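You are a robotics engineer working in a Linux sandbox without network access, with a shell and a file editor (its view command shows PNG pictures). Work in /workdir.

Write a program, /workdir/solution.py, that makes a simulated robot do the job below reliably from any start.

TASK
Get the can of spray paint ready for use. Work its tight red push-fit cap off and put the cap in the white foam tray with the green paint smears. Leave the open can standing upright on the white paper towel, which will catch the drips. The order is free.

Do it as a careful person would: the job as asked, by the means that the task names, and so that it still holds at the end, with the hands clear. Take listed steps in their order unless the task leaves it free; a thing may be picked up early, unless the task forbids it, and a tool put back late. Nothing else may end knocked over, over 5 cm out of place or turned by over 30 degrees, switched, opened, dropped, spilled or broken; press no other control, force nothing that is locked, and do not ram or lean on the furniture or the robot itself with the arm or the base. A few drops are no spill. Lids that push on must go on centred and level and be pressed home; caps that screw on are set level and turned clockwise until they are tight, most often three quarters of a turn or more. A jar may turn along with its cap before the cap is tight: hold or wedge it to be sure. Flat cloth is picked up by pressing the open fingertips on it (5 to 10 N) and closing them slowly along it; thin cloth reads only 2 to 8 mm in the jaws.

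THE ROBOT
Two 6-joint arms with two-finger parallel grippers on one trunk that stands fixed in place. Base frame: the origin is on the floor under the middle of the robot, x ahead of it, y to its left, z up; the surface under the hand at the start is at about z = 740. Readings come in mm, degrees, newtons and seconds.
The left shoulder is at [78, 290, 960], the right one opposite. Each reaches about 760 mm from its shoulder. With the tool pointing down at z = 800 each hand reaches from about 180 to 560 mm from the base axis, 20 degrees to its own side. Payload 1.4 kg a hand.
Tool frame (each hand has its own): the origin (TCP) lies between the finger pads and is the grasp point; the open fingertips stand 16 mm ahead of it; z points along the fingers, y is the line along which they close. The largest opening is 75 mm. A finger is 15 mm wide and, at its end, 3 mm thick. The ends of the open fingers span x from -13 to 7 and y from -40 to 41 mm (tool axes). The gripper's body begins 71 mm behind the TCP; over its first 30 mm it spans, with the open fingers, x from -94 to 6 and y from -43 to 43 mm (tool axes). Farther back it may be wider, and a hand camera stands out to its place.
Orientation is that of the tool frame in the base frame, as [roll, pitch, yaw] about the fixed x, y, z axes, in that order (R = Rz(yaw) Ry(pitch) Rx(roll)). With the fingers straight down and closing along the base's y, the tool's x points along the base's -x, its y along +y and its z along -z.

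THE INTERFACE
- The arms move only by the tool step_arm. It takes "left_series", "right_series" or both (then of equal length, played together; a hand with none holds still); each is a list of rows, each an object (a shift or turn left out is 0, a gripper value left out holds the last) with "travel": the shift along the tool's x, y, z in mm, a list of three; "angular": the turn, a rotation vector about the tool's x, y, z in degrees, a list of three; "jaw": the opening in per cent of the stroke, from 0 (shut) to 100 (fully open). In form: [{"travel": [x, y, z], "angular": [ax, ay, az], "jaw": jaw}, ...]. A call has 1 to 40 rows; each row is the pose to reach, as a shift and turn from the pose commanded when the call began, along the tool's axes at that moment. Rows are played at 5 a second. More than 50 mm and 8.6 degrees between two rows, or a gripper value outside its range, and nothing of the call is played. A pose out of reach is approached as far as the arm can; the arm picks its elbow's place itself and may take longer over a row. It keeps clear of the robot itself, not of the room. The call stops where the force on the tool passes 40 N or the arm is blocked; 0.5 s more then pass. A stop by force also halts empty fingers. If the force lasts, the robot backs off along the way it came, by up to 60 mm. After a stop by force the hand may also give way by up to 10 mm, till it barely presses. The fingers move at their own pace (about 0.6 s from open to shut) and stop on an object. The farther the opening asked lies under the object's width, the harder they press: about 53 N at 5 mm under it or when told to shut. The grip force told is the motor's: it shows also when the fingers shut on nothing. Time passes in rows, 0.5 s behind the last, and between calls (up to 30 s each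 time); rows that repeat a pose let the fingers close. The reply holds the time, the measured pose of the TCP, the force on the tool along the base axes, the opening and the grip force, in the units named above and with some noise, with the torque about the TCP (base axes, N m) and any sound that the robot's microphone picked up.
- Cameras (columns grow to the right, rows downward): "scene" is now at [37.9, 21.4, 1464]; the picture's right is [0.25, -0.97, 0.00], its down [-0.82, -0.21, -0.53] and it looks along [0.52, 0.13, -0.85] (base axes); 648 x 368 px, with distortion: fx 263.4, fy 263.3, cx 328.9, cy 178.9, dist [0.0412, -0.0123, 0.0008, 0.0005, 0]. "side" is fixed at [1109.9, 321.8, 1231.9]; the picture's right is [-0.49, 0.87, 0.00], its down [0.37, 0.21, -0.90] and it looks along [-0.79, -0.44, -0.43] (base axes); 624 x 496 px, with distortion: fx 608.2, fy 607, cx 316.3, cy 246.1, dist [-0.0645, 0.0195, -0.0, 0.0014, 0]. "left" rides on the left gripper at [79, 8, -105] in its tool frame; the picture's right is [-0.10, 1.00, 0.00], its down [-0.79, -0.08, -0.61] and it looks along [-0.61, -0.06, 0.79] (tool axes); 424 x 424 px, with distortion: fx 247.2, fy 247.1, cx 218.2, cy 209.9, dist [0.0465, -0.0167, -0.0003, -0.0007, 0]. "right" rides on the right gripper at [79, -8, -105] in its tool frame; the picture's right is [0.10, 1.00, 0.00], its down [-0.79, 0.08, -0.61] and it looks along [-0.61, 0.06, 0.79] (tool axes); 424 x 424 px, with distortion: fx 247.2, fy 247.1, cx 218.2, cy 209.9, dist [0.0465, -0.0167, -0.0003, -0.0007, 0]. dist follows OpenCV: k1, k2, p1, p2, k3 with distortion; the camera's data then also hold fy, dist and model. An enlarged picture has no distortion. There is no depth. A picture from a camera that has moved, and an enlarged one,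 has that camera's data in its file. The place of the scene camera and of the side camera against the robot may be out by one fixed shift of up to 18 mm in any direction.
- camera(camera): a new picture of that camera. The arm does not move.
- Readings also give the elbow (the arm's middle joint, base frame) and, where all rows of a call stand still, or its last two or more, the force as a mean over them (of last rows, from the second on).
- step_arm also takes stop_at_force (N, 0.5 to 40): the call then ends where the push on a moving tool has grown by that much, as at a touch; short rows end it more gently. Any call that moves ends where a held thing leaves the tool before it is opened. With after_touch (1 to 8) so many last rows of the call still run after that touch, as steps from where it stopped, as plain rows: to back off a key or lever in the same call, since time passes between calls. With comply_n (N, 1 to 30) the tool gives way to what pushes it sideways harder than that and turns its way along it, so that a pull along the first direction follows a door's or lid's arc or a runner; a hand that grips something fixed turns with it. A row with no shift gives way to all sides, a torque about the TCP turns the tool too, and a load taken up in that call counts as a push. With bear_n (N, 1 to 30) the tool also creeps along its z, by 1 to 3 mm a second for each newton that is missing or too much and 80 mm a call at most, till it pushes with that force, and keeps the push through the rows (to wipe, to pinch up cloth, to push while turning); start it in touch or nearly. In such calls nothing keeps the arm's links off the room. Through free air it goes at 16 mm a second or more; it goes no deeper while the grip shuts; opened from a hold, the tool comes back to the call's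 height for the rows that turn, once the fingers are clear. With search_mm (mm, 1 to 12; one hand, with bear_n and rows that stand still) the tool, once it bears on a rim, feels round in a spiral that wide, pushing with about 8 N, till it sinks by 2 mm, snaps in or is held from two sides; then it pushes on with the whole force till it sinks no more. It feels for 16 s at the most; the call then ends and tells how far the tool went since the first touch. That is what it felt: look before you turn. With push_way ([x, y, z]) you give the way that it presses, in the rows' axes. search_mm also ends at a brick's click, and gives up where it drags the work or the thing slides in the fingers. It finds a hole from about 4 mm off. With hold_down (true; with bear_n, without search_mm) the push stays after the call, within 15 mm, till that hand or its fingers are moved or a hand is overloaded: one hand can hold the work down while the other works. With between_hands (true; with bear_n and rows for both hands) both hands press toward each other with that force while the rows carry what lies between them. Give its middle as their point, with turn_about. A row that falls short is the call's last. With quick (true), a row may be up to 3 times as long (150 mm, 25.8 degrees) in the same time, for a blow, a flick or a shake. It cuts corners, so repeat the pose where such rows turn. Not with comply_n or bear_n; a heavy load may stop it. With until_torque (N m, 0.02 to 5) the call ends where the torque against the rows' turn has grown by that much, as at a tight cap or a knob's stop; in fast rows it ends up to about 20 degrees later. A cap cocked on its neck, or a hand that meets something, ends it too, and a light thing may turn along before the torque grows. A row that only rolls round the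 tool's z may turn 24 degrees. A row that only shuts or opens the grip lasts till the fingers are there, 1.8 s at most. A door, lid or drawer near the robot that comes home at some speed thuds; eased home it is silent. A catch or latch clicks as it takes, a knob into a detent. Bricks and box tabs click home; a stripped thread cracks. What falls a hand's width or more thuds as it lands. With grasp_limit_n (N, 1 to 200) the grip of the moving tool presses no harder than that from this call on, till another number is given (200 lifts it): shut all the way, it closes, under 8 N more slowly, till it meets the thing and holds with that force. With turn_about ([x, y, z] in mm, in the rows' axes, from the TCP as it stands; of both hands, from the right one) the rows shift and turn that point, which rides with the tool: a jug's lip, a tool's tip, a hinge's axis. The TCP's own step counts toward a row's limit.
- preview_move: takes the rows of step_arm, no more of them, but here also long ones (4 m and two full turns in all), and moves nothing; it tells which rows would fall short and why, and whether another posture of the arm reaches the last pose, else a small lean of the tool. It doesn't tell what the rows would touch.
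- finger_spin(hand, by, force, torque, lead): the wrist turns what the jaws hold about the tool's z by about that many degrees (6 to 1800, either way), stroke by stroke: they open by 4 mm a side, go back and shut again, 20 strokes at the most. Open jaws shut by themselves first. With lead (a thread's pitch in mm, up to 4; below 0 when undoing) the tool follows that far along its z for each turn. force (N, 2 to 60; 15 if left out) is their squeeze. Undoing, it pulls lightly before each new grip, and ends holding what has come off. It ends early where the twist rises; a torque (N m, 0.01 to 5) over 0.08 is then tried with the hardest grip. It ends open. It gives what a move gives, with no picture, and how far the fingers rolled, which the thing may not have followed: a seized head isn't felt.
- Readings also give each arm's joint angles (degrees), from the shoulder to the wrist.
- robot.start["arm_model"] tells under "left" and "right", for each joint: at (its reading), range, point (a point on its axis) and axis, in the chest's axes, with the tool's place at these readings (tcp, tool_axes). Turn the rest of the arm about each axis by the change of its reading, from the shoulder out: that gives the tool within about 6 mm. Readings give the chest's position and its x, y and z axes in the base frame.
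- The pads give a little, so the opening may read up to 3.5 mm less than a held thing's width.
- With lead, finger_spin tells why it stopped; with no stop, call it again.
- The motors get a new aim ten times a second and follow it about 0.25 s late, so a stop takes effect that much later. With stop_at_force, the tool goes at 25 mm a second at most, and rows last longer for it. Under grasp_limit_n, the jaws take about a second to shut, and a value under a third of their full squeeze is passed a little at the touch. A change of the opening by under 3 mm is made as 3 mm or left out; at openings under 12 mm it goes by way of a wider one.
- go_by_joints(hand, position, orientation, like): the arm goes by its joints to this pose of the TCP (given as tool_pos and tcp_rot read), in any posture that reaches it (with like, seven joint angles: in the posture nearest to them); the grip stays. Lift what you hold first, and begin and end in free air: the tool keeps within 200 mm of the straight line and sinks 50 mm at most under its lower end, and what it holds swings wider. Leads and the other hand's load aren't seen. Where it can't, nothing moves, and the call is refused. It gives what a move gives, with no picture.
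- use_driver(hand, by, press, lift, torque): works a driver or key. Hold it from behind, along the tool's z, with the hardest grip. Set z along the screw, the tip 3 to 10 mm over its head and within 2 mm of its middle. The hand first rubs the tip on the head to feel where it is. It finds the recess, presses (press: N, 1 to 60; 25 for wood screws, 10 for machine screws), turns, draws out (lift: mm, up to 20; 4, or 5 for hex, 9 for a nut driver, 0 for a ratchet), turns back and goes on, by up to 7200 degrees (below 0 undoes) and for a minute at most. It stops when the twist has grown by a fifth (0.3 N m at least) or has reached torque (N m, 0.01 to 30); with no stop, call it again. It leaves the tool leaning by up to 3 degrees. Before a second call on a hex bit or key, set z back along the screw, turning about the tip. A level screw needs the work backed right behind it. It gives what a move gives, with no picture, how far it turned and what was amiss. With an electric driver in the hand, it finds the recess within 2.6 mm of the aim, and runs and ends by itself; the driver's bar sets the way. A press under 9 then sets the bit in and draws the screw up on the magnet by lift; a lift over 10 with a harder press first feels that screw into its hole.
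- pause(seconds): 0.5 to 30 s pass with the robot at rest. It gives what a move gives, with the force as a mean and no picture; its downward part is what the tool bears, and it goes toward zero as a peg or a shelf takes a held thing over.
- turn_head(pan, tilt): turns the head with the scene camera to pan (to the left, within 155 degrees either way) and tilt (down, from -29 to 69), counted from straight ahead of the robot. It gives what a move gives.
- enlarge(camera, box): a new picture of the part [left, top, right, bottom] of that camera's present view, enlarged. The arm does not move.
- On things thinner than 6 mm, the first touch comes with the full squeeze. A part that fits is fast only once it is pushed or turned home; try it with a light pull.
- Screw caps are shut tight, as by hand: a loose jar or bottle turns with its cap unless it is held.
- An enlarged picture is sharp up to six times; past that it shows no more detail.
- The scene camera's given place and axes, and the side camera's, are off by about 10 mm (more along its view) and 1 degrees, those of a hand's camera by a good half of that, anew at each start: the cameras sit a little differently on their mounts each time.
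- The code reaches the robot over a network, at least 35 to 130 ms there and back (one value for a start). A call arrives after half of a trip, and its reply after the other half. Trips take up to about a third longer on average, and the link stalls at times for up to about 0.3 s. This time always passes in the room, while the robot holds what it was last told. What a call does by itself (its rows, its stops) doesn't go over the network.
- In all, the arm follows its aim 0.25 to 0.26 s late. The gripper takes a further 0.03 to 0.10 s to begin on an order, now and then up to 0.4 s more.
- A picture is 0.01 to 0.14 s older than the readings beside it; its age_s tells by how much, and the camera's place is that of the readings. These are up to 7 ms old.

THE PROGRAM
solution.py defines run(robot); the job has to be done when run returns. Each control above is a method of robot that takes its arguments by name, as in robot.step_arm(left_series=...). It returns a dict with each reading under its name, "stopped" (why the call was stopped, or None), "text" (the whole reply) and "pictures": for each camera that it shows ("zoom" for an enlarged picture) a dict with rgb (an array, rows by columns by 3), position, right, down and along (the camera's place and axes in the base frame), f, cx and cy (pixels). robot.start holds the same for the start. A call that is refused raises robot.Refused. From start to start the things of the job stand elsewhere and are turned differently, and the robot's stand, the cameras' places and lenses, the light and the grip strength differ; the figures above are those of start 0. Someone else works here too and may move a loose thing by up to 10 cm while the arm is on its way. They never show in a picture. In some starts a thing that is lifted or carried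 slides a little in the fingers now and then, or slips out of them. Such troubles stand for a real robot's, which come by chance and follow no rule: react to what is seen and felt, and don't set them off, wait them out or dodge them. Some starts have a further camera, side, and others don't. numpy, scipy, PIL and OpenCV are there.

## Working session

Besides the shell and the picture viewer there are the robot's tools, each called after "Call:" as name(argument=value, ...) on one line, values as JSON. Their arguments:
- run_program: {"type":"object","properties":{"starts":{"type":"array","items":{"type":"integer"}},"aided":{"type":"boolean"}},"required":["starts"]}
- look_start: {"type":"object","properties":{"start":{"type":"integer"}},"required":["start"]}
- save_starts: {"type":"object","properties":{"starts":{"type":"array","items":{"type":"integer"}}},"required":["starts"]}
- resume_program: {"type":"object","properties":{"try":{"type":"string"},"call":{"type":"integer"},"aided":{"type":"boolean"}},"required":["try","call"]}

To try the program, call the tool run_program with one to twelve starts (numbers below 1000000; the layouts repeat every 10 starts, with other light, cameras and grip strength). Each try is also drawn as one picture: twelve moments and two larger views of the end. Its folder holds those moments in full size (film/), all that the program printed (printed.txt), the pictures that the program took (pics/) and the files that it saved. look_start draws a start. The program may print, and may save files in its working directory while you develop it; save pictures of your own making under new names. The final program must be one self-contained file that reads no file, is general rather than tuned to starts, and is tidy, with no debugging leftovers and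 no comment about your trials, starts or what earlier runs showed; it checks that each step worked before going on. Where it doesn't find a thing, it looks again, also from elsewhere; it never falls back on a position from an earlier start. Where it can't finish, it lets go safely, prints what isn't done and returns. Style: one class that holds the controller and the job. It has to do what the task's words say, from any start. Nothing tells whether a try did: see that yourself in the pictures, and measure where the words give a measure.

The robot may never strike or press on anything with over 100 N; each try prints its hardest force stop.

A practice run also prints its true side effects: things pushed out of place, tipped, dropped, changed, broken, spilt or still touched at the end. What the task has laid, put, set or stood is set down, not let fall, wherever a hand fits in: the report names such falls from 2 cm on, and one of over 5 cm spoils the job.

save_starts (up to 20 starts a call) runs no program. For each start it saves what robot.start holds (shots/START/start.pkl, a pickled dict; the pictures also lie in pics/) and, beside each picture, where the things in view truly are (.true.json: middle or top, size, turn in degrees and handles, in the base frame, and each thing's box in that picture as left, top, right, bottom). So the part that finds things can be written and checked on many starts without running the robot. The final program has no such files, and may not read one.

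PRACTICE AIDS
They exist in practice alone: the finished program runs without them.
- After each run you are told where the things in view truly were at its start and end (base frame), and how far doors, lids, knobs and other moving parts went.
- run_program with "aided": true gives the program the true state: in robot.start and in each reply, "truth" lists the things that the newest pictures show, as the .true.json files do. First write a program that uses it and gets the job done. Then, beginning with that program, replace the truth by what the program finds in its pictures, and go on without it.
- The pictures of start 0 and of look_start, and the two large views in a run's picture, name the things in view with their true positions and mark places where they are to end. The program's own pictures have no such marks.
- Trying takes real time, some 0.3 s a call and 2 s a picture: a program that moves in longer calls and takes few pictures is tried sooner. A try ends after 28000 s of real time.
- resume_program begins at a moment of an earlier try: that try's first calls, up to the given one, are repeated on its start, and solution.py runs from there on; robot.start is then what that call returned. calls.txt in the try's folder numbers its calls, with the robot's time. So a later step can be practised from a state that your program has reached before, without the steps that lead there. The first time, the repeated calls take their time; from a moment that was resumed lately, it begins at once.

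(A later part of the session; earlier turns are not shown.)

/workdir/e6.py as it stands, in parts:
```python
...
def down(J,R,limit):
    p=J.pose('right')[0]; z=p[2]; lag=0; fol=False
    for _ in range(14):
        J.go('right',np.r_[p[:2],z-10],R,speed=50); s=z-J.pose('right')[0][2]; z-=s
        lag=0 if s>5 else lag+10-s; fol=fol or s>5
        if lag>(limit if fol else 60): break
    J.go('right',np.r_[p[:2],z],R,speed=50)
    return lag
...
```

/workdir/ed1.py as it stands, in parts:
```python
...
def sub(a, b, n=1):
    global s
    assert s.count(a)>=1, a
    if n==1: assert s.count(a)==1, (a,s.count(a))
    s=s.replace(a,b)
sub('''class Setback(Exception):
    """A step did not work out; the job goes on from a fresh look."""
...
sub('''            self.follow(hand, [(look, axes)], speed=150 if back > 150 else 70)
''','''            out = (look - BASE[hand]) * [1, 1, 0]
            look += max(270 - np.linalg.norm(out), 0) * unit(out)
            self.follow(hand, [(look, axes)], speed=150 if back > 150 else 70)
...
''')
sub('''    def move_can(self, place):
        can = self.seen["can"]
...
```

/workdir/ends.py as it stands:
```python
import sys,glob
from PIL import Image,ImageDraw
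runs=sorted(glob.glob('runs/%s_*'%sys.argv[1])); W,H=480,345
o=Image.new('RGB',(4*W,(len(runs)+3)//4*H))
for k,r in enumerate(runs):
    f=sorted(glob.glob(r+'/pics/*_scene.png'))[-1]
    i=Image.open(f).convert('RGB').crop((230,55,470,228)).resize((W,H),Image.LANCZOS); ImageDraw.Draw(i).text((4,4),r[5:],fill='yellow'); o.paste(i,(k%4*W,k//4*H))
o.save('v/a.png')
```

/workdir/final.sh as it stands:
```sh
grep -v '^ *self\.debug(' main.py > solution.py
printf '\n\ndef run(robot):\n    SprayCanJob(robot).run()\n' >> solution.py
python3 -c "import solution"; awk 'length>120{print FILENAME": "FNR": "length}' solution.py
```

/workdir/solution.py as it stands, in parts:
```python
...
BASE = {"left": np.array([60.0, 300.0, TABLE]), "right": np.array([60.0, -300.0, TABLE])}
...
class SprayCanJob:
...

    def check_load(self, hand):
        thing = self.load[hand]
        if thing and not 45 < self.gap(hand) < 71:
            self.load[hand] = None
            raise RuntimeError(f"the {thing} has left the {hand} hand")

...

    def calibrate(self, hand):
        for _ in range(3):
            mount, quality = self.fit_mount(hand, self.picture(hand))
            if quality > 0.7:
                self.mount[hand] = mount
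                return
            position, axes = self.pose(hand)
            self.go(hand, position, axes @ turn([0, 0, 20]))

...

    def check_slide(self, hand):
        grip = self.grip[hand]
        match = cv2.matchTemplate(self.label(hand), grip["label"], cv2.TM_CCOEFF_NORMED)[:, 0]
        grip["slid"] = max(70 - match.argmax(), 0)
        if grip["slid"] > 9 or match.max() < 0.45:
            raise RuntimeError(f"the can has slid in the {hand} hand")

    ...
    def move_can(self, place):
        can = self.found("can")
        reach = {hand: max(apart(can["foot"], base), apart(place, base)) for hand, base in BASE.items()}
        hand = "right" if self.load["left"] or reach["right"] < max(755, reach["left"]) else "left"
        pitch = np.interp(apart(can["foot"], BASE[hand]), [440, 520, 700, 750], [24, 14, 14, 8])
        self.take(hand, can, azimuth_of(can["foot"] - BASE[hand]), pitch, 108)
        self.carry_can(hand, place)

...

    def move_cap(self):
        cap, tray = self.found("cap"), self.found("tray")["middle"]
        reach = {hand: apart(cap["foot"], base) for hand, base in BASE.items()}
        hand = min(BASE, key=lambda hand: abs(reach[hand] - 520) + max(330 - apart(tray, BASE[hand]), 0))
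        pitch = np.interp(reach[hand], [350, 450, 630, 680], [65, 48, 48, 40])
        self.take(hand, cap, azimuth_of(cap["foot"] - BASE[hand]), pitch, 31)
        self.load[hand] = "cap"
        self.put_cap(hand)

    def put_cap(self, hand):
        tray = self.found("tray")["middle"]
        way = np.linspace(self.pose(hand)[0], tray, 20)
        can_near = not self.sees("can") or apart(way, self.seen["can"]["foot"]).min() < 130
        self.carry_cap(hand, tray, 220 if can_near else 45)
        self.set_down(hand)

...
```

View /workdir/v/a.png

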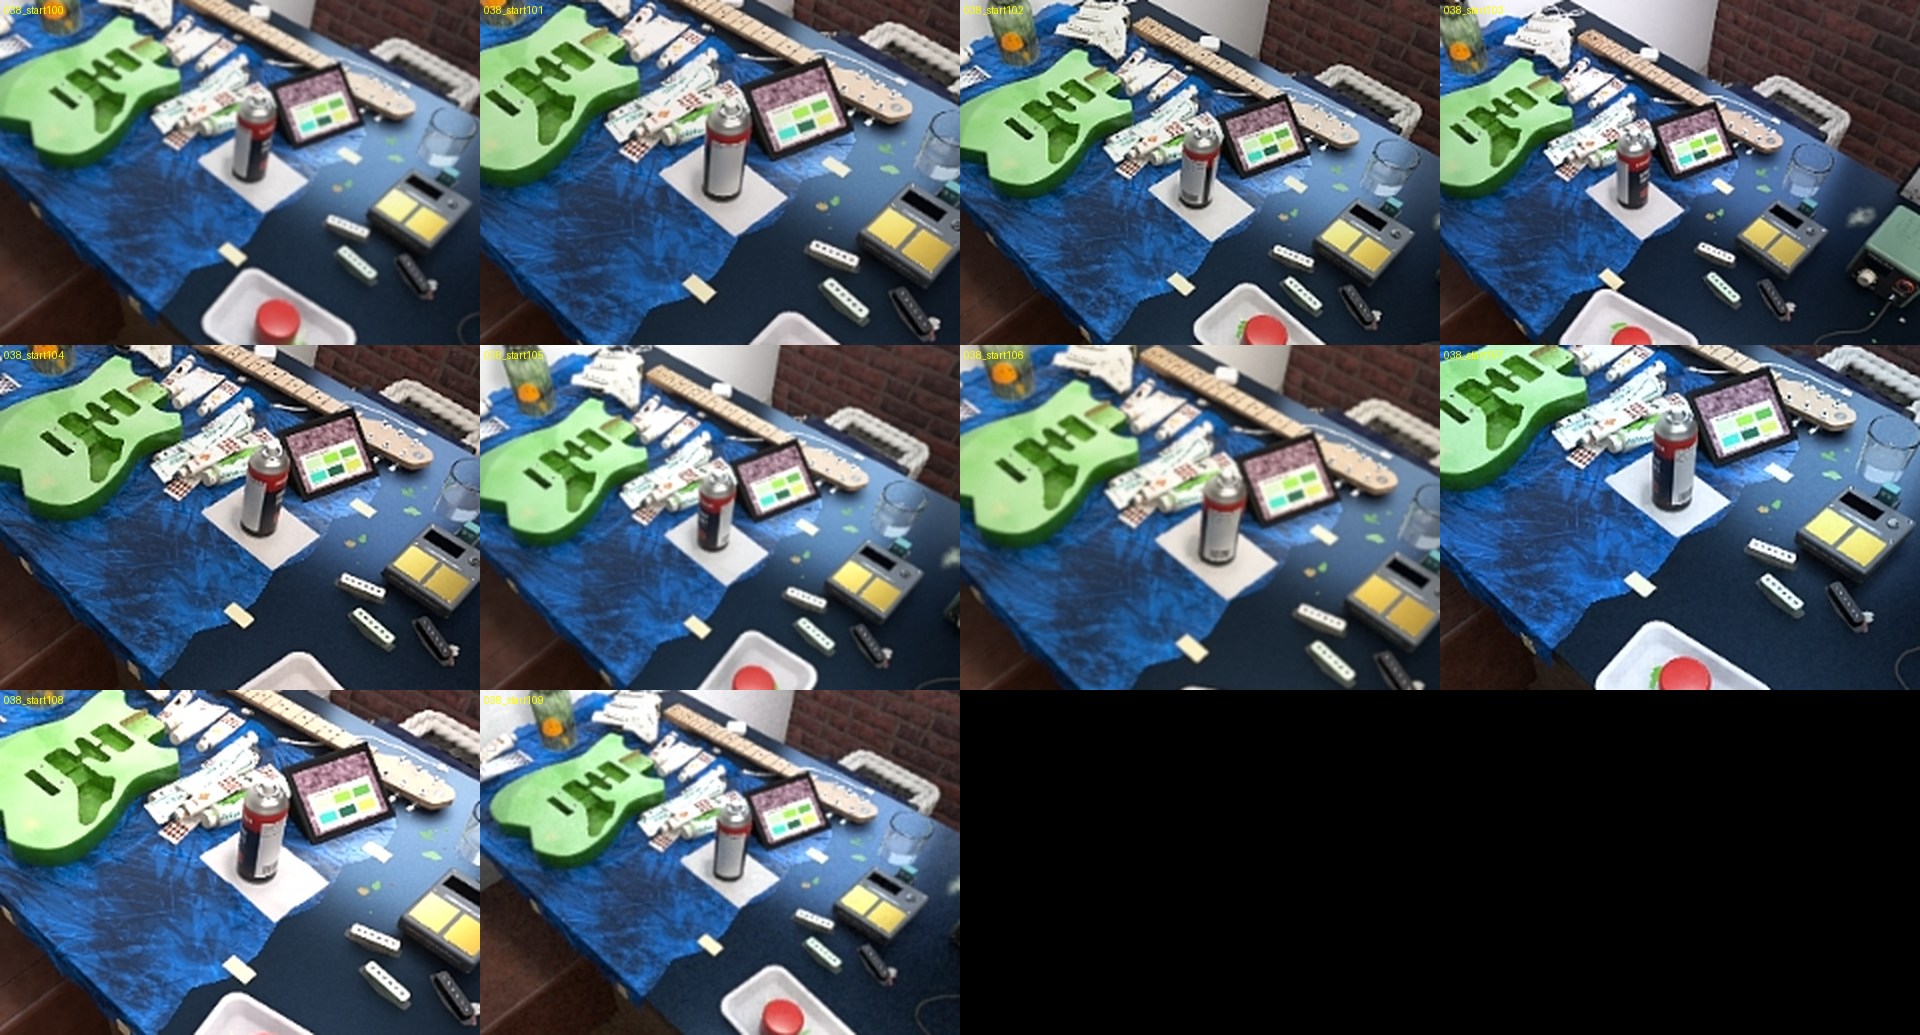

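```bash
cd /workdir; cat > ed4.py <<'EOF'
exec(open('ed1.py').read().split("sub('''class Setback")[0])
def doc(head,text): sub('    def '+head+':\n','    def '+head+':\n        """'+text+'"""\n')
doc('calibrate(self, hand)','Find how the hand camera sits; where the fingers show poorly, roll the hand to another background.')
doc('check_slide(self, hand)','Compare the label with how it looked at the grip, to tell how far the can has slid down.')
doc('move_can(self, place)','Take the can from the side and stand it on a place.')
doc('move_cap(self)','Pick up a cap that stands outside the tray, and put it in.')
doc('put_cap(self, hand)','Set the held cap down in the tray, passing high over the can if that is near the way.')
doc('check_load(self, hand)','Tell by the opening whether the hand still holds its thing.')
sub('''            out = (look - BASE[hand]) * [1, 1, 0]
''','''            # The arm can't fold closer to its base than this.
            out = (look - BASE[hand]) * [1, 1, 0]
''')
open(F,'w').write(s)
EOF
python3 ed4.py; sh final.sh; python3 smoke.py; diff solution.py solution_v1.py | grep -c '^<'; grep -nE "debug|truth|open\(|pickle|start [0-9]" solution.py; grep -n "#" solution.py | cut -c1-150; sed -i 's/crop((230,55,470,228))/crop((210,50,490,290))/; s/W,H=480,345/W,H=420,360/' ends.py
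```

```text
undefined attrs: set()
undefined names: set()
7
537:            if self.sees("can", "tray", "towel") and (self.sees("cap") or self.cap_holder() or not self.can_is_open()):
808:    def can_is_open(self):
831:        elif not (holder or self.can_is_open()):
861:        goals = {"the cap is not seen to be off": self.can_is_open(),
12:# The can, in mm above its foot.
16:# The red that each shows to the scene camera: the height of its middle, and its least and greatest area in mm2.
19:# How far over the table the can is carried.
22:# The table's map: x and y of each cell.
26:# Straight edges of the right hand's shut fingers that its camera sees against the room (tool frame),
27:# the finger that each belongs to, and the side of it that faces the room. The left hand is a mirror image.
33:# Edges of the gripper's body and finger carriers behind which the camera sees nothing.
92:        self.now = robot.start  # the newest readings
93:        self.mount = {hand: np.zeros(6) for hand in BASE}  # how each hand camera is off its given place
94:        self.load = {hand: None for hand in BASE}  # what each hand bears
95:        self.aim = {}  # each hand's commanded axes
96:        self.bias = {}  # how each arm's readings differ from the scene camera and from the plumb line
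97:        self.grip = {}  # how each hand holds its thing, and where it is taking it
98:        self.low = set()  # hands that are down among the things
99:        self.parked = set()  # hands that are out of the scene camera's way
100:        self.seen = {}  # what the last survey found
101:        self.last_place = {}  # where the tray and the towel were last seen
102:        self.setbacks = 0  # since the last good grip
104:    # ---------------------------------------------------------------- readings and moves
134:            # Rows count along the commanded axes, which a load keeps apart from the measured ones.
186:    # ---------------------------------------------------------------- cameras
288:    # ---------------------------------------------------------------- the can and the cap in a picture
417:    # ---------------------------------------------------------------- the table in the scene camera
469:            # The camera's true height is uncertain, and with it the size that things seem to have.
524:                # So much red in another shape is the cap, tilted or on its side.
569:            # A hand has been at the can, so its place needs less allowance for the scene camera's error.
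576:    # ---------------------------------------------------------------- taking and setting down
614:            # The arm can't fold closer to its base than this.
628:        # A loose cap is thin and gives in a hard grip.
700:        # An arm that counts as blocked under its load lets the can sink to the table, and has to lift it again.
734:    # ---------------------------------------------------------------- the steps of the job
```

Call:
run_program(starts=[731,4092,15873,26404,90215,123456,250007,388118,507779,642230,811113,999987])

```text
start 731: the program ran to its end; ended at 180 s after 110 calls; force stops 0; side effects: none; picture: runs/039_start731/film.png
truly, at the start (base frame, mm): spray can middle [553.0, 120.0, 830.0], turned 101.0 degrees; white foam tray middle [305.0, -135.0, 751.0], turned 135.0 degrees; stained paper towel middle [659.0, -88.0, 742.0], its own corners [[685.0, 14.0, 741.0], [554.0, -101.0, 741.0], [633.0, -191.0, 741.0], [764.0, -75.0, 741.0]], 100% lying open; black spare pickup middle [423.0, -330.0, 749.0], turned -159.0 degrees; mint spare pickup middle [440.0, -242.0, 749.0], turned -141.0 degrees; cream spare pickup middle [514.0, -239.0, 749.0], turned -118.0 degrees; coil tester middle [560.0, -376.0, 758.0], turned -135.0 degrees; tester power button middle [552.0, -421.0, 776.0], slid to -0.0 (shut 0.0, open 2.0); temperature dial middle [450.0, -492.0, 777.0], turned to 135.0 degrees (shut 0.0, open 270.0); soldering iron lead middle [302.0, -465.0, 748.0]; soldering station power button middle [417.0, -534.0, 804.0], slid to -0.0 (shut 0.0, open 2.0); 9 V cell middle [608.0, -424.0, 773.0], turned -135.0 degrees; soldering station middle [484.0, -554.0, 789.0], turned -135.0 degrees; lid middle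 [553.0, 120.0, 913.0], turned 101.0 degrees; rinsing glass middle [693.0, -438.0, 786.0], turned -135.0 degrees; soldering iron middle [354.0, -651.0, 778.0], turned -135.0 degrees
truly, at the end (base frame, mm): spray can middle [654.0, -87.0, 830.0], turned 28.0 degrees; white foam tray middle [308.0, -143.0, 751.0], turned 135.0 degrees; stained paper towel middle [659.0, -88.0, 741.0], its own corners [[684.0, 15.0, 741.0], [554.0, -101.0, 743.0], [634.0, -191.0, 741.0], [764.0, -75.0, 741.0]], 100% lying open; soldering station power button middle [417.0, -534.0, 804.0], slid to -0.0 (shut 0.0, open 2.0); soldering iron lead middle [302.0, -465.0, 748.0]; temperature dial middle [450.0, -492.0, 777.0], turned to 135.0 degrees (shut 0.0, open 270.0); black spare pickup middle [423.0, -330.0, 749.0], turned -159.0 degrees; soldering iron middle [354.0, -651.0, 778.0], turned -135.0 degrees; soldering station middle [484.0, -554.0, 789.0], turned -135.0 degrees; potentiometer in its wooden jig middle [198.0, -651.0, 755.0], turned -149.0 degrees; mint spare pickup middle [440.0, -242.0, 749.0], turned -141.0 degrees; soldering iron stand middle [359.0, -656.0, 768.0], turned -135.0 degrees; tester power button middle [552.0, -421.0, 776.0], slid to -0.0 (shut 0.0, open 2.0); lid middle [295.0, -139.0, 770.0], turned 128.0 degrees; coil tester middle [560.0, -376.0, 758.0], turned -135.0 degrees; cream spare pickup middle [514.0, -239.0, 749.0], turned -118.0 degrees
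truly, parts that move: tester power button slides from 0 (shut) to 2 (open) mm: -0 at the start, -0 to -0 on the way, -0 at the end; temperature dial turns from 0 (shut) to 270 (open) degrees: 135 at the start, 135 to 135 on the way, 135 at the end; soldering station power button slides from 0 (shut) to 2 (open) mm: -0 at the start, -0 to -0 on the way, -0 at the end
Done.

start 4092: the program ran to its end; ended at 190 s after 116 calls; force stops 0; side effects: none; picture: runs/039_start4092/film.png
truly, at the start (base frame, mm): spray can middle [516.0, 10.0, 830.0], turned -175.0 degrees; white foam tray middle [342.0, -161.0, 751.0], turned 42.0 degrees; stained paper towel middle [659.0, -88.0, 742.0], its own corners [[685.0, 15.0, 741.0], [554.0, -101.0, 741.0], [634.0, -191.0, 741.0], [764.0, -75.0, 741.0]], 100% lying open; lid middle [516.0, 10.0, 913.0], turned -175.0 degrees; mint spare pickup middle [440.0, -242.0, 749.0], turned -141.0 degrees; black spare pickup middle [423.0, -330.0, 749.0], turned -159.0 degrees; cream spare pickup middle [514.0, -239.0, 749.0], turned -118.0 degrees; soldering iron lead middle [302.0, -465.0, 748.0]
truly, at the end (base frame, mm): spray can middle [663.0, -79.0, 830.0], turned 141.0 degrees; white foam tray middle [345.0, -166.0, 751.0], turned 42.0 degrees; stained paper towel middle [658.0, -87.0, 741.0], its own corners [[684.0, 16.0, 741.0], [553.0, -101.0, 745.0], [633.0, -191.0, 741.0], [764.0, -75.0, 741.0]], 100% lying open; soldering iron lead middle [302.0, -465.0, 748.0]; soldering station power button middle [417.0, -534.0, 804.0], slid to -0.0 (shut 0.0, open 2.0); temperature dial middle [450.0, -492.0, 777.0], turned to 135.0 degrees (shut 0.0, open 270.0); black spare pickup middle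 [423.0, -330.0, 749.0], turned -159.0 degrees; soldering iron middle [354.0, -651.0, 778.0], turned -135.0 degrees; soldering station middle [484.0, -554.0, 789.0], turned -135.0 degrees; lid middle [347.0, -165.0, 770.0], turned -142.0 degrees; mint spare pickup middle [440.0, -242.0, 749.0], turned -141.0 degrees; potentiometer in its wooden jig middle [198.0, -650.0, 755.0], turned -149.0 degrees; tester power button middle [552.0, -421.0, 776.0], slid to -0.0 (shut 0.0, open 2.0); soldering iron stand middle [359.0, -656.0, 768.0], turned -135.0 degrees; coil tester middle [560.0, -376.0, 758.0], turned -135.0 degrees; cream spare pickup middle [514.0, -239.0, 749.0], turned -118.0 degrees
truly, parts that move: soldering station power button slides from 0 (shut) to 2 (open) mm: -0 at the start, -0 to -0 on the way, -0 at the end; temperature dial turns from 0 (shut) to 270 (open) degrees: 135 at the start, 135 to 135 on the way, 135 at the end; tester power button slides from 0 (shut) to 2 (open) mm: -0 at the start, -0 to -0 on the way, -0 at the end
Setback: the can has slid in the right hand
Setback: the can has left the right hand
Done.

start 15873: the program ran to its end; ended at 184 s after 112 calls; force stops 0; side effects: none; picture: runs/039_start15873/film.png
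truly, at the start (base frame, mm): spray can middle [501.0, 233.0, 830.0], turned 48.0 degrees; white foam tray middle [330.0, -3.0, 751.0], turned -122.0 degrees; stained paper towel middle [659.0, -17.0, 742.0], its own corners [[685.0, 85.0, 741.0], [554.0, -31.0, 741.0], [633.0, -120.0, 741.0], [764.0, -5.0, 741.0]], 100% lying open; black spare pickup middle [423.0, -259.0, 749.0], turned -159.0 degrees; temperature dial middle [450.0, -421.0, 777.0], turned to 135.0 degrees (shut 0.0, open 270.0); soldering station power button middle [417.0, -463.0, 804.0], slid to -0.0 (shut 0.0, open 2.0); mint spare pickup middle [440.0, -171.0, 749.0], turned -141.0 degrees; soldering iron lead middle [302.0, -395.0, 748.0]; tester power button middle [552.0, -350.0, 776.0], slid to -0.0 (shut 0.0, open 2.0); coil tester middle [560.0, -305.0, 758.0], turned -135.0 degrees; cream spare pickup middle [514.0, -168.0, 749.0], turned -118.0 degrees; soldering station middle [484.0, -484.0, 789.0], turned -135.0 degrees; lid middle [501.0, 233.0, 913.0], turned 48.0 degrees; 9 V cell middle [608.0, -354.0, 773.0], turned -135.0 degrees; soldering iron middle [354.0, -581.0, 778.0], turned -135.0 degrees; soldering iron stand middle [359.0, -585.0, 768.0], turned -135.0 degrees
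truly, at the end (base frame, mm): spray can middle [644.0, -2.0, 830.0], turned -24.0 degrees; white foam tray middle [333.0, -7.0, 751.0], turned -122.0 degrees; stained paper towel middle [659.0, -17.0, 741.0], its own corners [[684.0, 86.0, 741.0], [553.0, -30.0, 746.0], [633.0, -120.0, 741.0], [764.0, -5.0, 741.0]], 100% lying open; soldering station power button middle [417.0, -463.0, 804.0], slid to -0.0 (shut 0.0, open 2.0); soldering iron lead middle [302.0, -395.0, 748.0]; soldering iron middle [354.0, -581.0, 778.0], turned -135.0 degrees; temperature dial middle [450.0, -421.0, 777.0], turned to 135.0 degrees (shut 0.0, open 270.0); soldering station middle [484.0, -484.0, 789.0], turned -135.0 degrees; potentiometer in its wooden jig middle [198.0, -580.0, 755.0], turned -149.0 degrees; soldering iron stand middle [359.0, -585.0, 768.0], turned -135.0 degrees; black spare pickup middle [423.0, -259.0, 749.0], turned -159.0 degrees; tester power button middle [552.0, -350.0, 776.0], slid to -0.0 (shut 0.0, open 2.0); reel of solder middle [314.0, -686.0, 760.0], turned -124.0 degrees; green paint dropper bottle middle [180.0, -697.0, 774.0], turned -110.0 degrees; solder reel stand middle [329.0, -697.0, 761.0], turned -124.0 degrees; coil tester middle [560.0, -305.0, 758.0], turned -135.0 degrees
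truly, parts that move: temperature dial turns from 0 (shut) to 270 (open) degrees: 135 at the start, 135 to 135 on the way, 135 at the end; soldering station power button slides from 0 (shut) to 2 (open) mm: -0 at the start, -0 to -0 on the way, -0 at the end; tester power button slides from 0 (shut) to 2 (open) mm: -0 at the start, -0 to -0 on the way, -0 at the end
Done.

start 26404: the program ran to its end; ended at 179 s after 110 calls; force stops 0; side effects: none; picture: runs/039_start26404/film.png
truly, at the start (base frame, mm): spray can middle [600.0, 28.0, 830.0], turned 40.0 degrees; white foam tray middle [313.0, -161.0, 751.0], turned -144.0 degrees; stained paper towel middle [694.0, -123.0, 742.0], its own corners [[721.0, -21.0, 741.0], [589.0, -137.0, 741.0], [669.0, -226.0, 741.0], [800.0, -110.0, 741.0]], 100% lying open; lid middle [600.0, 28.0, 913.0], turned 40.0 degrees; mint spare pickup middle [476.0, -277.0, 749.0], turned -141.0 degrees; black spare pickup middle [459.0, -365.0, 749.0], turned -159.0 degrees; cream spare pickup middle [549.0, -274.0, 749.0], turned -118.0 degrees
truly, at the end (base frame, mm): spray can middle [702.0, -128.0, 830.0], turned -30.0 degrees; white foam tray middle [317.0, -171.0, 751.0], turned -144.0 degrees; stained paper towel middle [694.0, -123.0, 741.0], its own corners [[720.0, -20.0, 741.0], [589.0, -136.0, 744.0], [669.0, -226.0, 741.0], [800.0, -110.0, 741.0]], 100% lying open; soldering iron lead middle [338.0, -501.0, 748.0]; soldering station power button middle [452.0, -569.0, 804.0], slid to -0.0 (shut 0.0, open 2.0); temperature dial middle [485.0, -527.0, 777.0], turned to 135.0 degrees (shut 0.0, open 270.0); black spare pickup middle [459.0, -365.0, 749.0], turned -159.0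 degrees; soldering iron middle [390.0, -687.0, 778.0], turned -135.0 degrees; lid middle [309.0, -172.0, 770.0], turned 76.0 degrees; soldering station middle [519.0, -590.0, 789.0], turned -135.0 degrees; potentiometer in its wooden jig middle [233.0, -686.0, 755.0], turned -149.0 degrees; mint spare pickup middle [476.0, -277.0, 749.0], turned -141.0 degrees; soldering iron stand middle [394.0, -691.0, 768.0], turned -135.0 degrees; tester power button middle [588.0, -456.0, 776.0], slid to -0.0 (shut 0.0, open 2.0); coil tester middle [595.0, -411.0, 758.0], turned -135.0 degrees; cream spare pickup middle [549.0, -274.0, 749.0], turned -118.0 degrees
truly, parts that move: temperature dial turns from 0 (shut) to 270 (open) degrees: 135 at the start, 135 to 135 on the way, 135 at the end; tester power button slides from 0 (shut) to 2 (open) mm: -0 at the start, -0 to -0 on the way, -0 at the end; soldering station power button slides from 0 (shut) to 2 (open) mm: -0 at the start, -0 to -0 on the way, -0 at the end
Done.

start 90215: the program ran to its end; ended at 185 s after 113 calls; force stops 0; side effects: none; picture: runs/039_start90215/film.png
truly, at the start (base frame, mm): spray can middle [600.0, 175.0, 830.0], turned -92.0 degrees; white foam tray middle [330.0, -116.0, 751.0], turned 141.0 degrees; stained paper towel middle [659.0, -88.0, 742.0], its own corners [[685.0, 14.0, 741.0], [554.0, -101.0, 741.0], [633.0, -191.0, 741.0], [764.0, -75.0, 741.0]], 100% lying open; black spare pickup middle [423.0, -330.0, 749.0], turned -159.0 degrees; mint spare pickup middle [440.0, -242.0, 749.0], turned -141.0 degrees; cream spare pickup middle [514.0, -239.0, 749.0], turned -118.0 degrees; coil tester middle [560.0, -376.0, 758.0], turned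 -135.0 degrees; tester power button middle [552.0, -421.0, 776.0], slid to -0.0 (shut 0.0, open 2.0); temperature dial middle [450.0, -492.0, 777.0], turned to 135.0 degrees (shut 0.0, open 270.0); soldering iron lead middle [302.0, -465.0, 748.0]; soldering station power button middle [417.0, -534.0, 804.0], slid to -0.0 (shut 0.0, open 2.0); soldering station middle [484.0, -554.0, 789.0], turned -135.0 degrees; rinsing glass middle [693.0, -438.0, 786.0], turned -135.0 degrees; lid middle [600.0, 175.0, 913.0], turned -92.0 degrees; tablet middle [798.0, -220.0, 780.0], turned -154.0 degrees; potentiometer in its wooden jig middle [198.0, -651.0, 755.0], turned -149.0 degrees
truly, at the end (base frame, mm): spray can middle [660.0, -84.0, 830.0], turned -171.0 degrees; white foam tray middle [333.0, -121.0, 751.0], turned 141.0 degrees; stained paper towel middle [660.0, -87.0, 741.0], its own corners [[686.0, 16.0, 741.0], [555.0, -99.0, 745.0], [634.0, -190.0, 741.0], [766.0, -75.0, 741.0]], 100% lying open; soldering iron lead middle [302.0, -465.0, 748.0]; soldering station power button middle [417.0, -534.0, 804.0], slid to -0.0 (shut 0.0, open 2.0); temperature dial middle [450.0, -492.0, 777.0], turned to 135.0 degrees (shut 0.0, open 270.0); black spare pickup middle [423.0, -330.0, 749.0], turned -159.0 degrees; soldering iron middle [354.0, -651.0, 778.0], turned -135.0 degrees; soldering station middle [484.0, -554.0, 789.0], turned -135.0 degrees; potentiometer in its wooden jig middle [198.0, -651.0, 755.0], turned -149.0 degrees; mint spare pickup middle [440.0, -242.0, 749.0], turned -141.0 degrees; tester power button middle [552.0, -421.0, 776.0], slid to -0.0 (shut 0.0, open 2.0); soldering iron stand middle [359.0, -656.0, 768.0], turned -135.0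 degrees; coil tester middle [560.0, -376.0, 758.0], turned -135.0 degrees; lid middle [328.0, -117.0, 770.0], turned -64.0 degrees; cream spare pickup middle [514.0, -239.0, 749.0], turned -118.0 degrees
truly, parts that move: tester power button slides from 0 (shut) to 2 (open) mm: -0 at the start, -0 to -0 on the way, -0 at the end; temperature dial turns from 0 (shut) to 270 (open) degrees: 135 at the start, 135 to 135 on the way, 135 at the end; soldering station power button slides from 0 (shut) to 2 (open) mm: -0 at the start, -0 to -0 on the way, -0 at the end
Done.

start 123456: the program ran to its end; ended at 175 s after 109 calls; force stops 0; side effects: none; picture: runs/039_start123456/film.png
truly, at the start (base frame, mm): spray can middle [434.0, 119.0, 830.0], turned -129.0 degrees; white foam tray middle [307.0, -102.0, 751.0], turned -100.0 degrees; stained paper towel middle [659.0, -88.0, 742.0], its own corners [[685.0, 14.0, 741.0], [554.0, -101.0, 741.0], [633.0, -191.0, 741.0], [764.0, -75.0, 741.0]], 100% lying open; black spare pickup middle [423.0, -330.0, 749.0], turned -159.0 degrees; mint spare pickup middle [440.0, -242.0, 749.0], turned -141.0 degrees; cream spare pickup middle [514.0, -239.0, 749.0], turned -118.0 degrees; lid middle [434.0, 119.0, 913.0], turned -129.0 degrees; coil tester middle [560.0, -376.0, 758.0], turned -135.0 degrees; tester power button middle [552.0, -421.0, 776.0], slid to -0.0 (shut 0.0, open 2.0); temperature dial middle [450.0, -492.0, 777.0], turned to 135.0 degrees (shut 0.0, open 270.0); soldering iron lead middle [302.0, -465.0, 748.0]; soldering station power button middle [417.0, -534.0, 804.0], slid to -0.0 (shut 0.0, open 2.0); 9 V cell middle [608.0, -424.0, 773.0], turned -135.0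 degrees; soldering station middle [484.0, -554.0, 789.0], turned -135.0 degrees; rinsing glass middle [693.0, -438.0, 786.0], turned -135.0 degrees; soldering iron middle [354.0, -651.0, 778.0], turned -135.0 degrees
truly, at the end (base frame, mm): spray can middle [673.0, -85.0, 830.0], turned 151.0 degrees; white foam tray middle [310.0, -109.0, 751.0], turned -100.0 degrees; stained paper towel middle [659.0, -88.0, 741.0], its own corners [[685.0, 15.0, 741.0], [553.0, -101.0, 743.0], [633.0, -191.0, 741.0], [764.0, -75.0, 741.0]], 100% lying open; soldering station power button middle [417.0, -534.0, 804.0], slid to -0.0 (shut 0.0, open 2.0); soldering iron lead middle [302.0, -465.0, 748.0]; temperature dial middle [450.0, -492.0, 777.0], turned to 135.0 degrees (shut 0.0, open 270.0); soldering iron middle [354.0, -651.0, 778.0], turned -135.0 degrees; black spare pickup middle [423.0, -330.0, 749.0], turned -159.0 degrees; soldering station middle [484.0, -554.0, 789.0], turned -135.0 degrees; potentiometer in its wooden jig middle [198.0, -651.0, 755.0], turned -149.0 degrees; soldering iron stand middle [359.0, -656.0, 768.0], turned -135.0 degrees; tester power button middle [552.0, -421.0, 776.0], slid to -0.0 (shut 0.0, open 2.0); mint spare pickup middle [440.0, -242.0, 749.0], turned -141.0 degrees; coil tester middle [560.0, -376.0, 758.0], turned -135.0 degrees; lid middle [305.0, -109.0, 770.0], turned -106.0 degrees; cream spare pickup middle [514.0, -239.0, 749.0], turned -118.0 degrees
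truly, parts that move: tester power button slides from 0 (shut) to 2 (open) mm: -0 at the start, -0 to -0 on the way, -0 at the end; temperature dial turns from 0 (shut) to 270 (open) degrees: 135 at the start, 135 to 135 on the way, 135 at the end; soldering station power button slides from 0 (shut) to 2 (open) mm: -0 at the start, -0 to -0 on the way, -0 at the end
Done.

start 250007: the program ran to its end; ended at 178 s after 107 calls; force stops 0; side effects: none; picture: runs/039_start250007/film.png
truly, at the start (base frame, mm): spray can middle [564.0, 149.0, 830.0], turned -93.0 degrees; white foam tray middle [387.0, -60.0, 751.0], turned 52.0 degrees; stained paper towel middle [765.0, -52.0, 742.0], its own corners [[791.0, 50.0, 741.0], [660.0, -66.0, 741.0], [740.0, -156.0, 741.0], [870.0, -40.0, 741.0]], 100% lying open; lid middle [564.0, 149.0, 913.0], turned -93.0 degrees; mint spare pickup middle [546.0, -206.0, 749.0], turned -141.0 degrees; black spare pickup middle [529.0, -294.0, 749.0], turned -159.0 degrees
truly, at the end (base frame, mm): spray can middle [745.0, -66.0, 830.0], turned -166.0 degrees; white foam tray middle [389.0, -64.0, 751.0], turned 53.0 degrees; stained paper towel middle [765.0, -52.0, 741.0], its own corners [[791.0, 51.0, 741.0], [659.0, -65.0, 746.0], [740.0, -156.0, 741.0], [870.0, -40.0, 741.0]], 100% lying open; soldering iron lead middle [408.0, -430.0, 748.0]; potentiometer in its wooden jig middle [304.0, -615.0, 755.0], turned -149.0 degrees; soldering station power button middle [523.0, -499.0, 804.0], slid to -0.0 (shut 0.0, open 2.0); soldering iron middle [460.0, -616.0, 778.0], turned -135.0 degrees; bottle cap middle [286.0, -732.0, 803.0], turned -110.0 degrees; temperature dial middle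 [556.0, -457.0, 777.0], turned to 135.0 degrees (shut 0.0, open 270.0); soldering iron stand middle [465.0, -620.0, 768.0], turned -135.0 degrees; green paint dropper bottle middle [286.0, -732.0, 774.0], turned -110.0 degrees; bottle cap middle [223.0, -760.0, 803.0], turned -175.0 degrees; black spare pickup middle [529.0, -294.0, 749.0], turned -159.0 degrees; soldering station middle [590.0, -519.0, 789.0], turned -135.0 degrees; paint sample board middle [141.0, -686.0, 746.0], turned -126.0 degrees; red paint dropper bottle middle [223.0, -760.0, 774.0], turned -175.0 degrees
truly, parts that move: soldering station power button slides from 0 (shut) to 2 (open) mm: -0 at the start, -0 to -0 on the way, -0 at the end; temperature dial turns from 0 (shut) to 270 (open) degrees: 135 at the start, 135 to 135 on the way, 135 at the end; tester power button slides from 0 (shut) to 2 (open) mm: -0 at the start, -0 to -0 on the way, -0 at the end
Done.

start 388118: the program ran to its end; ended at 185 s after 111 calls; force stops 0; side effects: none; picture: runs/039_start388118/film.png
truly, at the start (base frame, mm): spray can middle [607.0, 23.0, 830.0], turned -113.0 degrees; white foam tray middle [344.0, -102.0, 751.0], turned 55.0 degrees; stained paper towel middle [694.0, -123.0, 742.0], its own corners [[721.0, -21.0, 741.0], [589.0, -137.0, 741.0], [669.0, -226.0, 741.0], [800.0, -110.0, 741.0]], 100% lying open; lid middle [607.0, 23.0, 913.0], turned -113.0 degrees; mint spare pickup middle [476.0, -277.0, 749.0], turned -141.0 degrees; black spare pickup middle [459.0, -365.0, 749.0], turned -159.0 degrees; cream spare pickup middle [549.0, -274.0, 749.0], turned -118.0 degrees
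truly, at the end (base frame, mm): spray can middle [688.0, -126.0, 830.0], turned -179.0 degrees; white foam tray middle [346.0, -105.0, 751.0], turned 55.0 degrees; stained paper towel middle [694.0, -123.0, 741.0], its own corners [[719.0, -20.0, 741.0], [589.0, -137.0, 746.0], [670.0, -226.0, 741.0], [800.0, -109.0, 741.0]], 100% lying open; soldering iron lead middle [338.0, -501.0, 748.0]; soldering station power button middle [452.0, -569.0, 804.0], slid to -0.0 (shut 0.0, open 2.0); black spare pickup middle [459.0, -365.0, 749.0], turned -159.0 degrees; temperature dial middle [485.0, -527.0, 777.0], turned to 135.0 degrees (shut 0.0, open 270.0); soldering iron middle [390.0, -687.0, 778.0], turned -135.0 degrees; mint spare pickup middle [476.0, -277.0, 749.0], turned -141.0 degrees; soldering station middle [519.0, -590.0, 789.0], turned -135.0 degrees; potentiometer in its wooden jig middle [233.0, -686.0, 755.0], turned -149.0 degrees; tester power button middle [588.0, -456.0, 776.0], slid to -0.0 (shut 0.0, open 2.0); soldering iron stand middle [394.0, -691.0, 768.0], turned -135.0 degrees; lid middle [347.0, -108.0, 770.0], turned -68.0 degrees; coil tester middle [595.0, -411.0, 758.0], turned -135.0 degrees; cream spare pickup middle [549.0, -274.0, 749.0], turned -118.0 degrees
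truly, parts that move: soldering station power button slides from 0 (shut) to 2 (open) mm: -0 at the start, -0 to -0 on the way, -0 at the end; temperature dial turns from 0 (shut) to 270 (open) degrees: 135 at the start, 135 to 135 on the way, 135 at the end; tester power button slides from 0 (shut) to 2 (open) mm: -0 at the start, -0 to -0 on the way, -0 at the end
Done.

start 507779: the program ran to its end; ended at 178 s after 109 calls; force stops 0; side effects: none; picture: runs/039_start507779/film.png
truly, at the start (base frame, mm): spray can middle [664.0, 80.0, 830.0], turned 83.0 degrees; white foam tray middle [367.0, -161.0, 751.0], turned 38.0 degrees; stained paper towel middle [729.0, -88.0, 742.0], its own corners [[756.0, 14.0, 741.0], [625.0, -101.0, 741.0], [704.0, -191.0, 741.0], [835.0, -75.0, 741.0]], 100% lying open; mint spare pickup middle [511.0, -242.0, 749.0], turned -141.0 degrees; black spare pickup middle [494.0, -330.0, 749.0], turned -159.0 degrees
truly, at the end (base frame, mm): spray can middle [724.0, -87.0, 830.0], turned 17.0 degrees; white foam tray middle [371.0, -166.0, 751.0], turned 38.0 degrees; stained paper towel middle [729.0, -88.0, 741.0], its own corners [[755.0, 15.0, 741.0], [624.0, -101.0, 746.0], [704.0, -191.0, 741.0], [835.0, -75.0, 741.0]], 100% lying open; soldering iron lead middle [373.0, -465.0, 748.0]; soldering station power button middle [487.0, -534.0, 804.0], slid to -0.0 (shut 0.0, open 2.0); soldering iron middle [425.0, -651.0, 778.0], turned -135.0 degrees; temperature dial middle [520.0, -492.0, 777.0], turned to 135.0 degrees (shut 0.0, open 270.0); potentiometer in its wooden jig middle [269.0, -651.0, 755.0], turned -149.0 degrees; black spare pickup middle [494.0, -330.0, 749.0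], turned -159.0 degrees; soldering station middle [554.0, -554.0, 789.0], turned -135.0 degrees; soldering iron stand middle [430.0, -656.0, 768.0], turned -135.0 degrees; lid middle [381.0, -153.0, 770.0], turned 121.0 degrees; mint spare pickup middle [511.0, -242.0, 749.0], turned -141.0 degrees; tester power button middle [623.0, -421.0, 776.0], slid to -0.0 (shut 0.0, open 2.0); green paint dropper bottle middle [251.0, -767.0, 774.0], turned -110.0 degrees; paint sample board middle [106.0, -721.0, 746.0], turned -126.0 degrees
truly, parts that move: temperature dial turns from 0 (shut) to 270 (open) degrees: 135 at the start, 135 to 135 on the way, 135 at the end; soldering station power button slides from 0 (shut) to 2 (open) mm: -0 at the start, -0 to -0 on the way, -0 at the end; tester power button slides from 0 (shut) to 2 (open) mm: -0 at the start, -0 to -0 on the way, -0 at the end
Done.

start 642230: the program ran to its end; ended at 187 s after 114 calls; force stops 0; side effects: none; picture: runs/039_start642230/film.png
truly, at the start (base frame, mm): spray can middle [713.0, 68.0, 830.0], turned 30.0 degrees; white foam tray middle [387.0, -101.0, 751.0], turned -127.0 degrees; stained paper towel middle [729.0, -88.0, 742.0], its own corners [[756.0, 15.0, 741.0], [625.0, -101.0, 741.0], [704.0, -191.0, 741.0], [835.0, -75.0, 741.0]], 100% lying open; mint spare pickup middle [511.0, -242.0, 749.0], turned -141.0 degrees; black spare pickup middle [494.0, -330.0, 749.0], turned -159.0 degrees; lid middle [713.0, 68.0, 913.0], turned 30.0 degrees
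truly, at the end (base frame, mm): spray can middle [726.0, -82.0, 830.0], turned -35.0 degrees; white foam tray middle [390.0, -107.0, 751.0], turned -127.0 degrees; stained paper towel middle [728.0, -88.0, 741.0], its own corners [[753.0, 15.0, 742.0], [623.0, -101.0, 744.0], [703.0, -191.0, 741.0], [834.0, -75.0, 741.0]], 100% lying open; soldering iron lead middle [373.0, -465.0, 748.0]; soldering station power button middle [487.0, -534.0, 804.0], slid to -0.0 (shut 0.0, open 2.0); soldering iron middle [425.0, -651.0, 778.0], turned -135.0 degrees; temperature dial middle [521.0, -492.0, 777.0], turned to 135.0 degrees (shut 0.0, open 270.0); potentiometer in its wooden jig middle [269.0, -650.0, 755.0], turned -149.0 degrees; black spare pickup middle [494.0, -330.0, 749.0], turned -159.0 degrees; soldering station middle [554.0, -554.0, 789.0], turned -135.0 degrees; soldering iron stand middle [430.0, -656.0, 768.0], turned -135.0 degrees; mint spare pickup middle [511.0, -242.0, 749.0], turned -141.0 degrees; bottle cap middle [251.0, -767.0, 803.0], turned -110.0 degrees; lid middle [393.0, -101.0, 770.0], turned 75.0 degrees; tester power button middle [623.0, -421.0, 776.0], slid to -0.0 (shut 0.0, open 2.0); green paint dropper bottle middle [251.0, -767.0, 774.0], turned -110.0 degrees
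truly, parts that move: temperature dial turns from 0 (shut) to 270 (open) degrees: 135 at the start, 135 to 135 on the way, 135 at the end; tester power button slides from 0 (shut) to 2 (open) mm: -0 at the start, -0 to -0 on the way, -0 at the end; soldering station power button slides from 0 (shut) to 2 (open) mm: -0 at the start, -0 to -0 on the way, -0 at the end
Done.

start 811113: the program ran to its end; ended at 207 s after 129 calls; force stops 0; side effects: none; picture: runs/039_start811113/film.png
truly, at the start (base frame, mm): spray can middle [501.0, 233.0, 830.0], turned 48.0 degrees; white foam tray middle [330.0, -3.0, 751.0], turned -122.0 degrees; stained paper towel middle [659.0, -17.0, 742.0], its own corners [[685.0, 85.0, 741.0], [554.0, -31.0, 741.0], [633.0, -120.0, 741.0], [764.0, -5.0, 741.0]], 100% lying open; black spare pickup middle [423.0, -259.0, 749.0], turned -159.0 degrees; temperature dial middle [450.0, -421.0, 777.0], turned to 135.0 degrees (shut 0.0, open 270.0); soldering station power button middle [417.0, -463.0, 804.0], slid to -0.0 (shut 0.0, open 2.0); soldering iron lead middle [302.0, -395.0, 748.0]; mint spare pickup middle [440.0, -171.0, 749.0], turned -141.0 degrees; tester power button middle [552.0, -350.0, 776.0], slid to -0.0 (shut 0.0, open 2.0); coil tester middle [560.0, -305.0, 758.0], turned -135.0 degrees; lid middle [501.0, 233.0, 913.0], turned 48.0 degrees; cream spare pickup middle [514.0, -168.0, 749.0], turned -118.0 degrees; soldering station middle [484.0, -484.0, 789.0], turned -135.0 degrees; 9 V cell middle [608.0, -354.0, 773.0], turned -135.0 degrees; soldering iron middle [354.0, -581.0, 778.0], turned -135.0 degrees; soldering iron stand middle [359.0, -585.0, 768.0], turned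 -135.0 degrees
truly, at the end (base frame, mm): spray can middle [659.0, -13.0, 830.0], turned -9.0 degrees; white foam tray middle [332.0, -6.0, 751.0], turned -122.0 degrees; stained paper towel middle [659.0, -18.0, 741.0], its own corners [[687.0, 84.0, 741.0], [554.0, -29.0, 746.0], [632.0, -121.0, 741.0], [765.0, -8.0, 741.0]], 100% lying open; soldering station power button middle [417.0, -463.0, 804.0], slid to -0.0 (shut 0.0, open 2.0); soldering iron lead middle [302.0, -395.0, 748.0]; soldering iron middle [354.0, -581.0, 778.0], turned -135.0 degrees; temperature dial middle [450.0, -421.0, 777.0], turned to 135.0 degrees (shut 0.0, open 270.0); soldering station middle [484.0, -484.0, 789.0], turned -135.0 degrees; potentiometer in its wooden jig middle [198.0, -580.0, 755.0], turned -149.0 degrees; soldering iron stand middle [359.0, -585.0, 768.0], turned -135.0 degrees; black spare pickup middle [423.0, -259.0, 749.0], turned -159.0 degrees; bottle cap middle [180.0, -697.0, 803.0], turned -110.0 degrees; tester power button middle [552.0, -350.0, 776.0], slid to -0.0 (shut 0.0, open 2.0); reel of solder middle [314.0, -686.0, 760.0], turned -124.0 degrees; green paint dropper bottle middle [180.0, -697.0, 774.0], turned -110.0 degrees; coil tester middle [560.0, -305.0, 758.0], turned -135.0 degrees
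truly, parts that move: temperature dial turns from 0 (shut) to 270 (open) degrees: 135 at the start, 135 to 135 on the way, 135 at the end; soldering station power button slides from 0 (shut) to 2 (open) mm: -0 at the start, -0 to -0 on the way, -0 at the end; tester power button slides from 0 (shut) to 2 (open) mm: -0 at the start, -0 to -0 on the way, -0 at the end
Setback: the can has left the right hand
Done.

start 999987: the program ran to its end; ended at 208 s after 131 calls; force stops 0; side effects: none; picture: runs/039_start999987/film.png
truly, at the start (base frame, mm): spray can middle [564.0, 149.0, 830.0], turned -93.0 degrees; white foam tray middle [387.0, -60.0, 751.0], turned 52.0 degrees; stained paper towel middle [765.0, -52.0, 742.0], its own corners [[791.0, 50.0, 741.0], [660.0, -66.0, 741.0], [740.0, -156.0, 741.0], [870.0, -40.0, 741.0]], 100% lying open; soldering iron lead middle [408.0, -430.0, 748.0]; black spare pickup middle [529.0, -294.0, 749.0], turned -159.0 degrees; mint spare pickup middle [546.0, -206.0, 749.0], turned -141.0 degrees; temperature dial middle [556.0, -457.0, 777.0], turned to 135.0 degrees (shut 0.0, open 270.0); soldering station power button middle [523.0, -499.0, 804.0], slid to -0.0 (shut 0.0, open 2.0); cream spare pickup middle [620.0, -204.0, 749.0], turned -118.0 degrees; lid middle [564.0, 149.0, 913.0], turned -93.0 degrees; coil tester middle [666.0, -341.0, 758.0], turned -135.0 degrees; tester power button middle [658.0, -385.0, 776.0], slid to -0.0 (shut 0.0, open 2.0); soldering station middle [590.0, -519.0, 789.0], turned -135.0 degrees; soldering iron middle [460.0, -616.0, 778.0], turned -135.0 degrees; 9 V cell middle [714.0, -389.0, 773.0], turned -135.0 degrees; soldering iron stand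 middle [465.0, -620.0, 768.0], turned -135.0 degrees
truly, at the end (base frame, mm): spray can middle [755.0, -61.0, 830.0], turned -114.0 degrees; white foam tray middle [391.0, -66.0, 751.0], turned 53.0 degrees; stained paper towel middle [765.0, -51.0, 741.0], its own corners [[791.0, 52.0, 741.0], [660.0, -64.0, 746.0], [739.0, -155.0, 741.0], [871.0, -39.0, 741.0]], 100% lying open; soldering iron lead middle [408.0, -430.0, 748.0]; potentiometer in its wooden jig middle [304.0, -615.0, 755.0], turned -149.0 degrees; soldering station power button middle [523.0, -499.0, 804.0], slid to -0.0 (shut 0.0, open 2.0); soldering iron middle [460.0, -616.0, 778.0], turned -135.0 degrees; temperature dial middle [556.0, -457.0, 777.0], turned to 135.0 degrees (shut 0.0, open 270.0); bottle cap middle [286.0, -732.0, 803.0], turned -110.0 degrees; soldering iron stand middle [465.0, -620.0, 768.0], turned -135.0 degrees; black spare pickup middle [529.0, -294.0, 749.0], turned -159.0 degrees; green paint dropper bottle middle [286.0, -732.0, 774.0], turned -110.0 degrees; bottle cap middle [223.0, -760.0, 803.0], turned -175.0 degrees; soldering station middle [590.0, -519.0, 789.0], turned -135.0 degrees; paint sample board middle [141.0, -686.0, 746.0], turned -126.0 degrees; red paint dropper bottle middle [223.0, -760.0, 774.0], turned -175.0 degrees
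truly, parts that move: temperature dial turns from 0 (shut) to 270 (open) degrees: 135 at the start, 135 to 135 on the way, 135 at the end; soldering station power button slides from 0 (shut) to 2 (open) mm: -0 at the start, -0 to -0 on the way, -0 at the end; tester power button slides from 0 (shut) to 2 (open) mm: -0 at the start, -0 to -0 on the way, -0 at the end
Setback: the can has left the right hand
Setback: the can has slid in the right hand
Done.
```

```bash
cd /workdir && cat ends.py && python3 ends.py 039; ls runs/039; ls -la v/a.png solution.py
```

```text
import sys,glob
from PIL import Image,ImageDraw
runs=sorted(glob.glob('runs/%s_*'%sys.argv[1])); W,H=420,360
o=Image.new('RGB',(4*W,(len(runs)+3)//4*H))
for k,r in enumerate(runs):
    f=sorted(glob.glob(r+'/pics/*_scene.png'))[-1]
    i=Image.open(f).convert('RGB').crop((210,50,490,290)).resize((W,H),Image.LANCZOS); ImageDraw.Draw(i).text((4,4),r[5:],fill='yellow'); o.paste(i,(k%4*W,k//4*H))
o.save('v/a.png')
-rw-r--r-- 1 agent agent   45794 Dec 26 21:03 solution.py
-rw-r--r-- 1 agent agent 2857021 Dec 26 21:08 v/a.pngls: cannot access 'runs/039': No such file or directory
```

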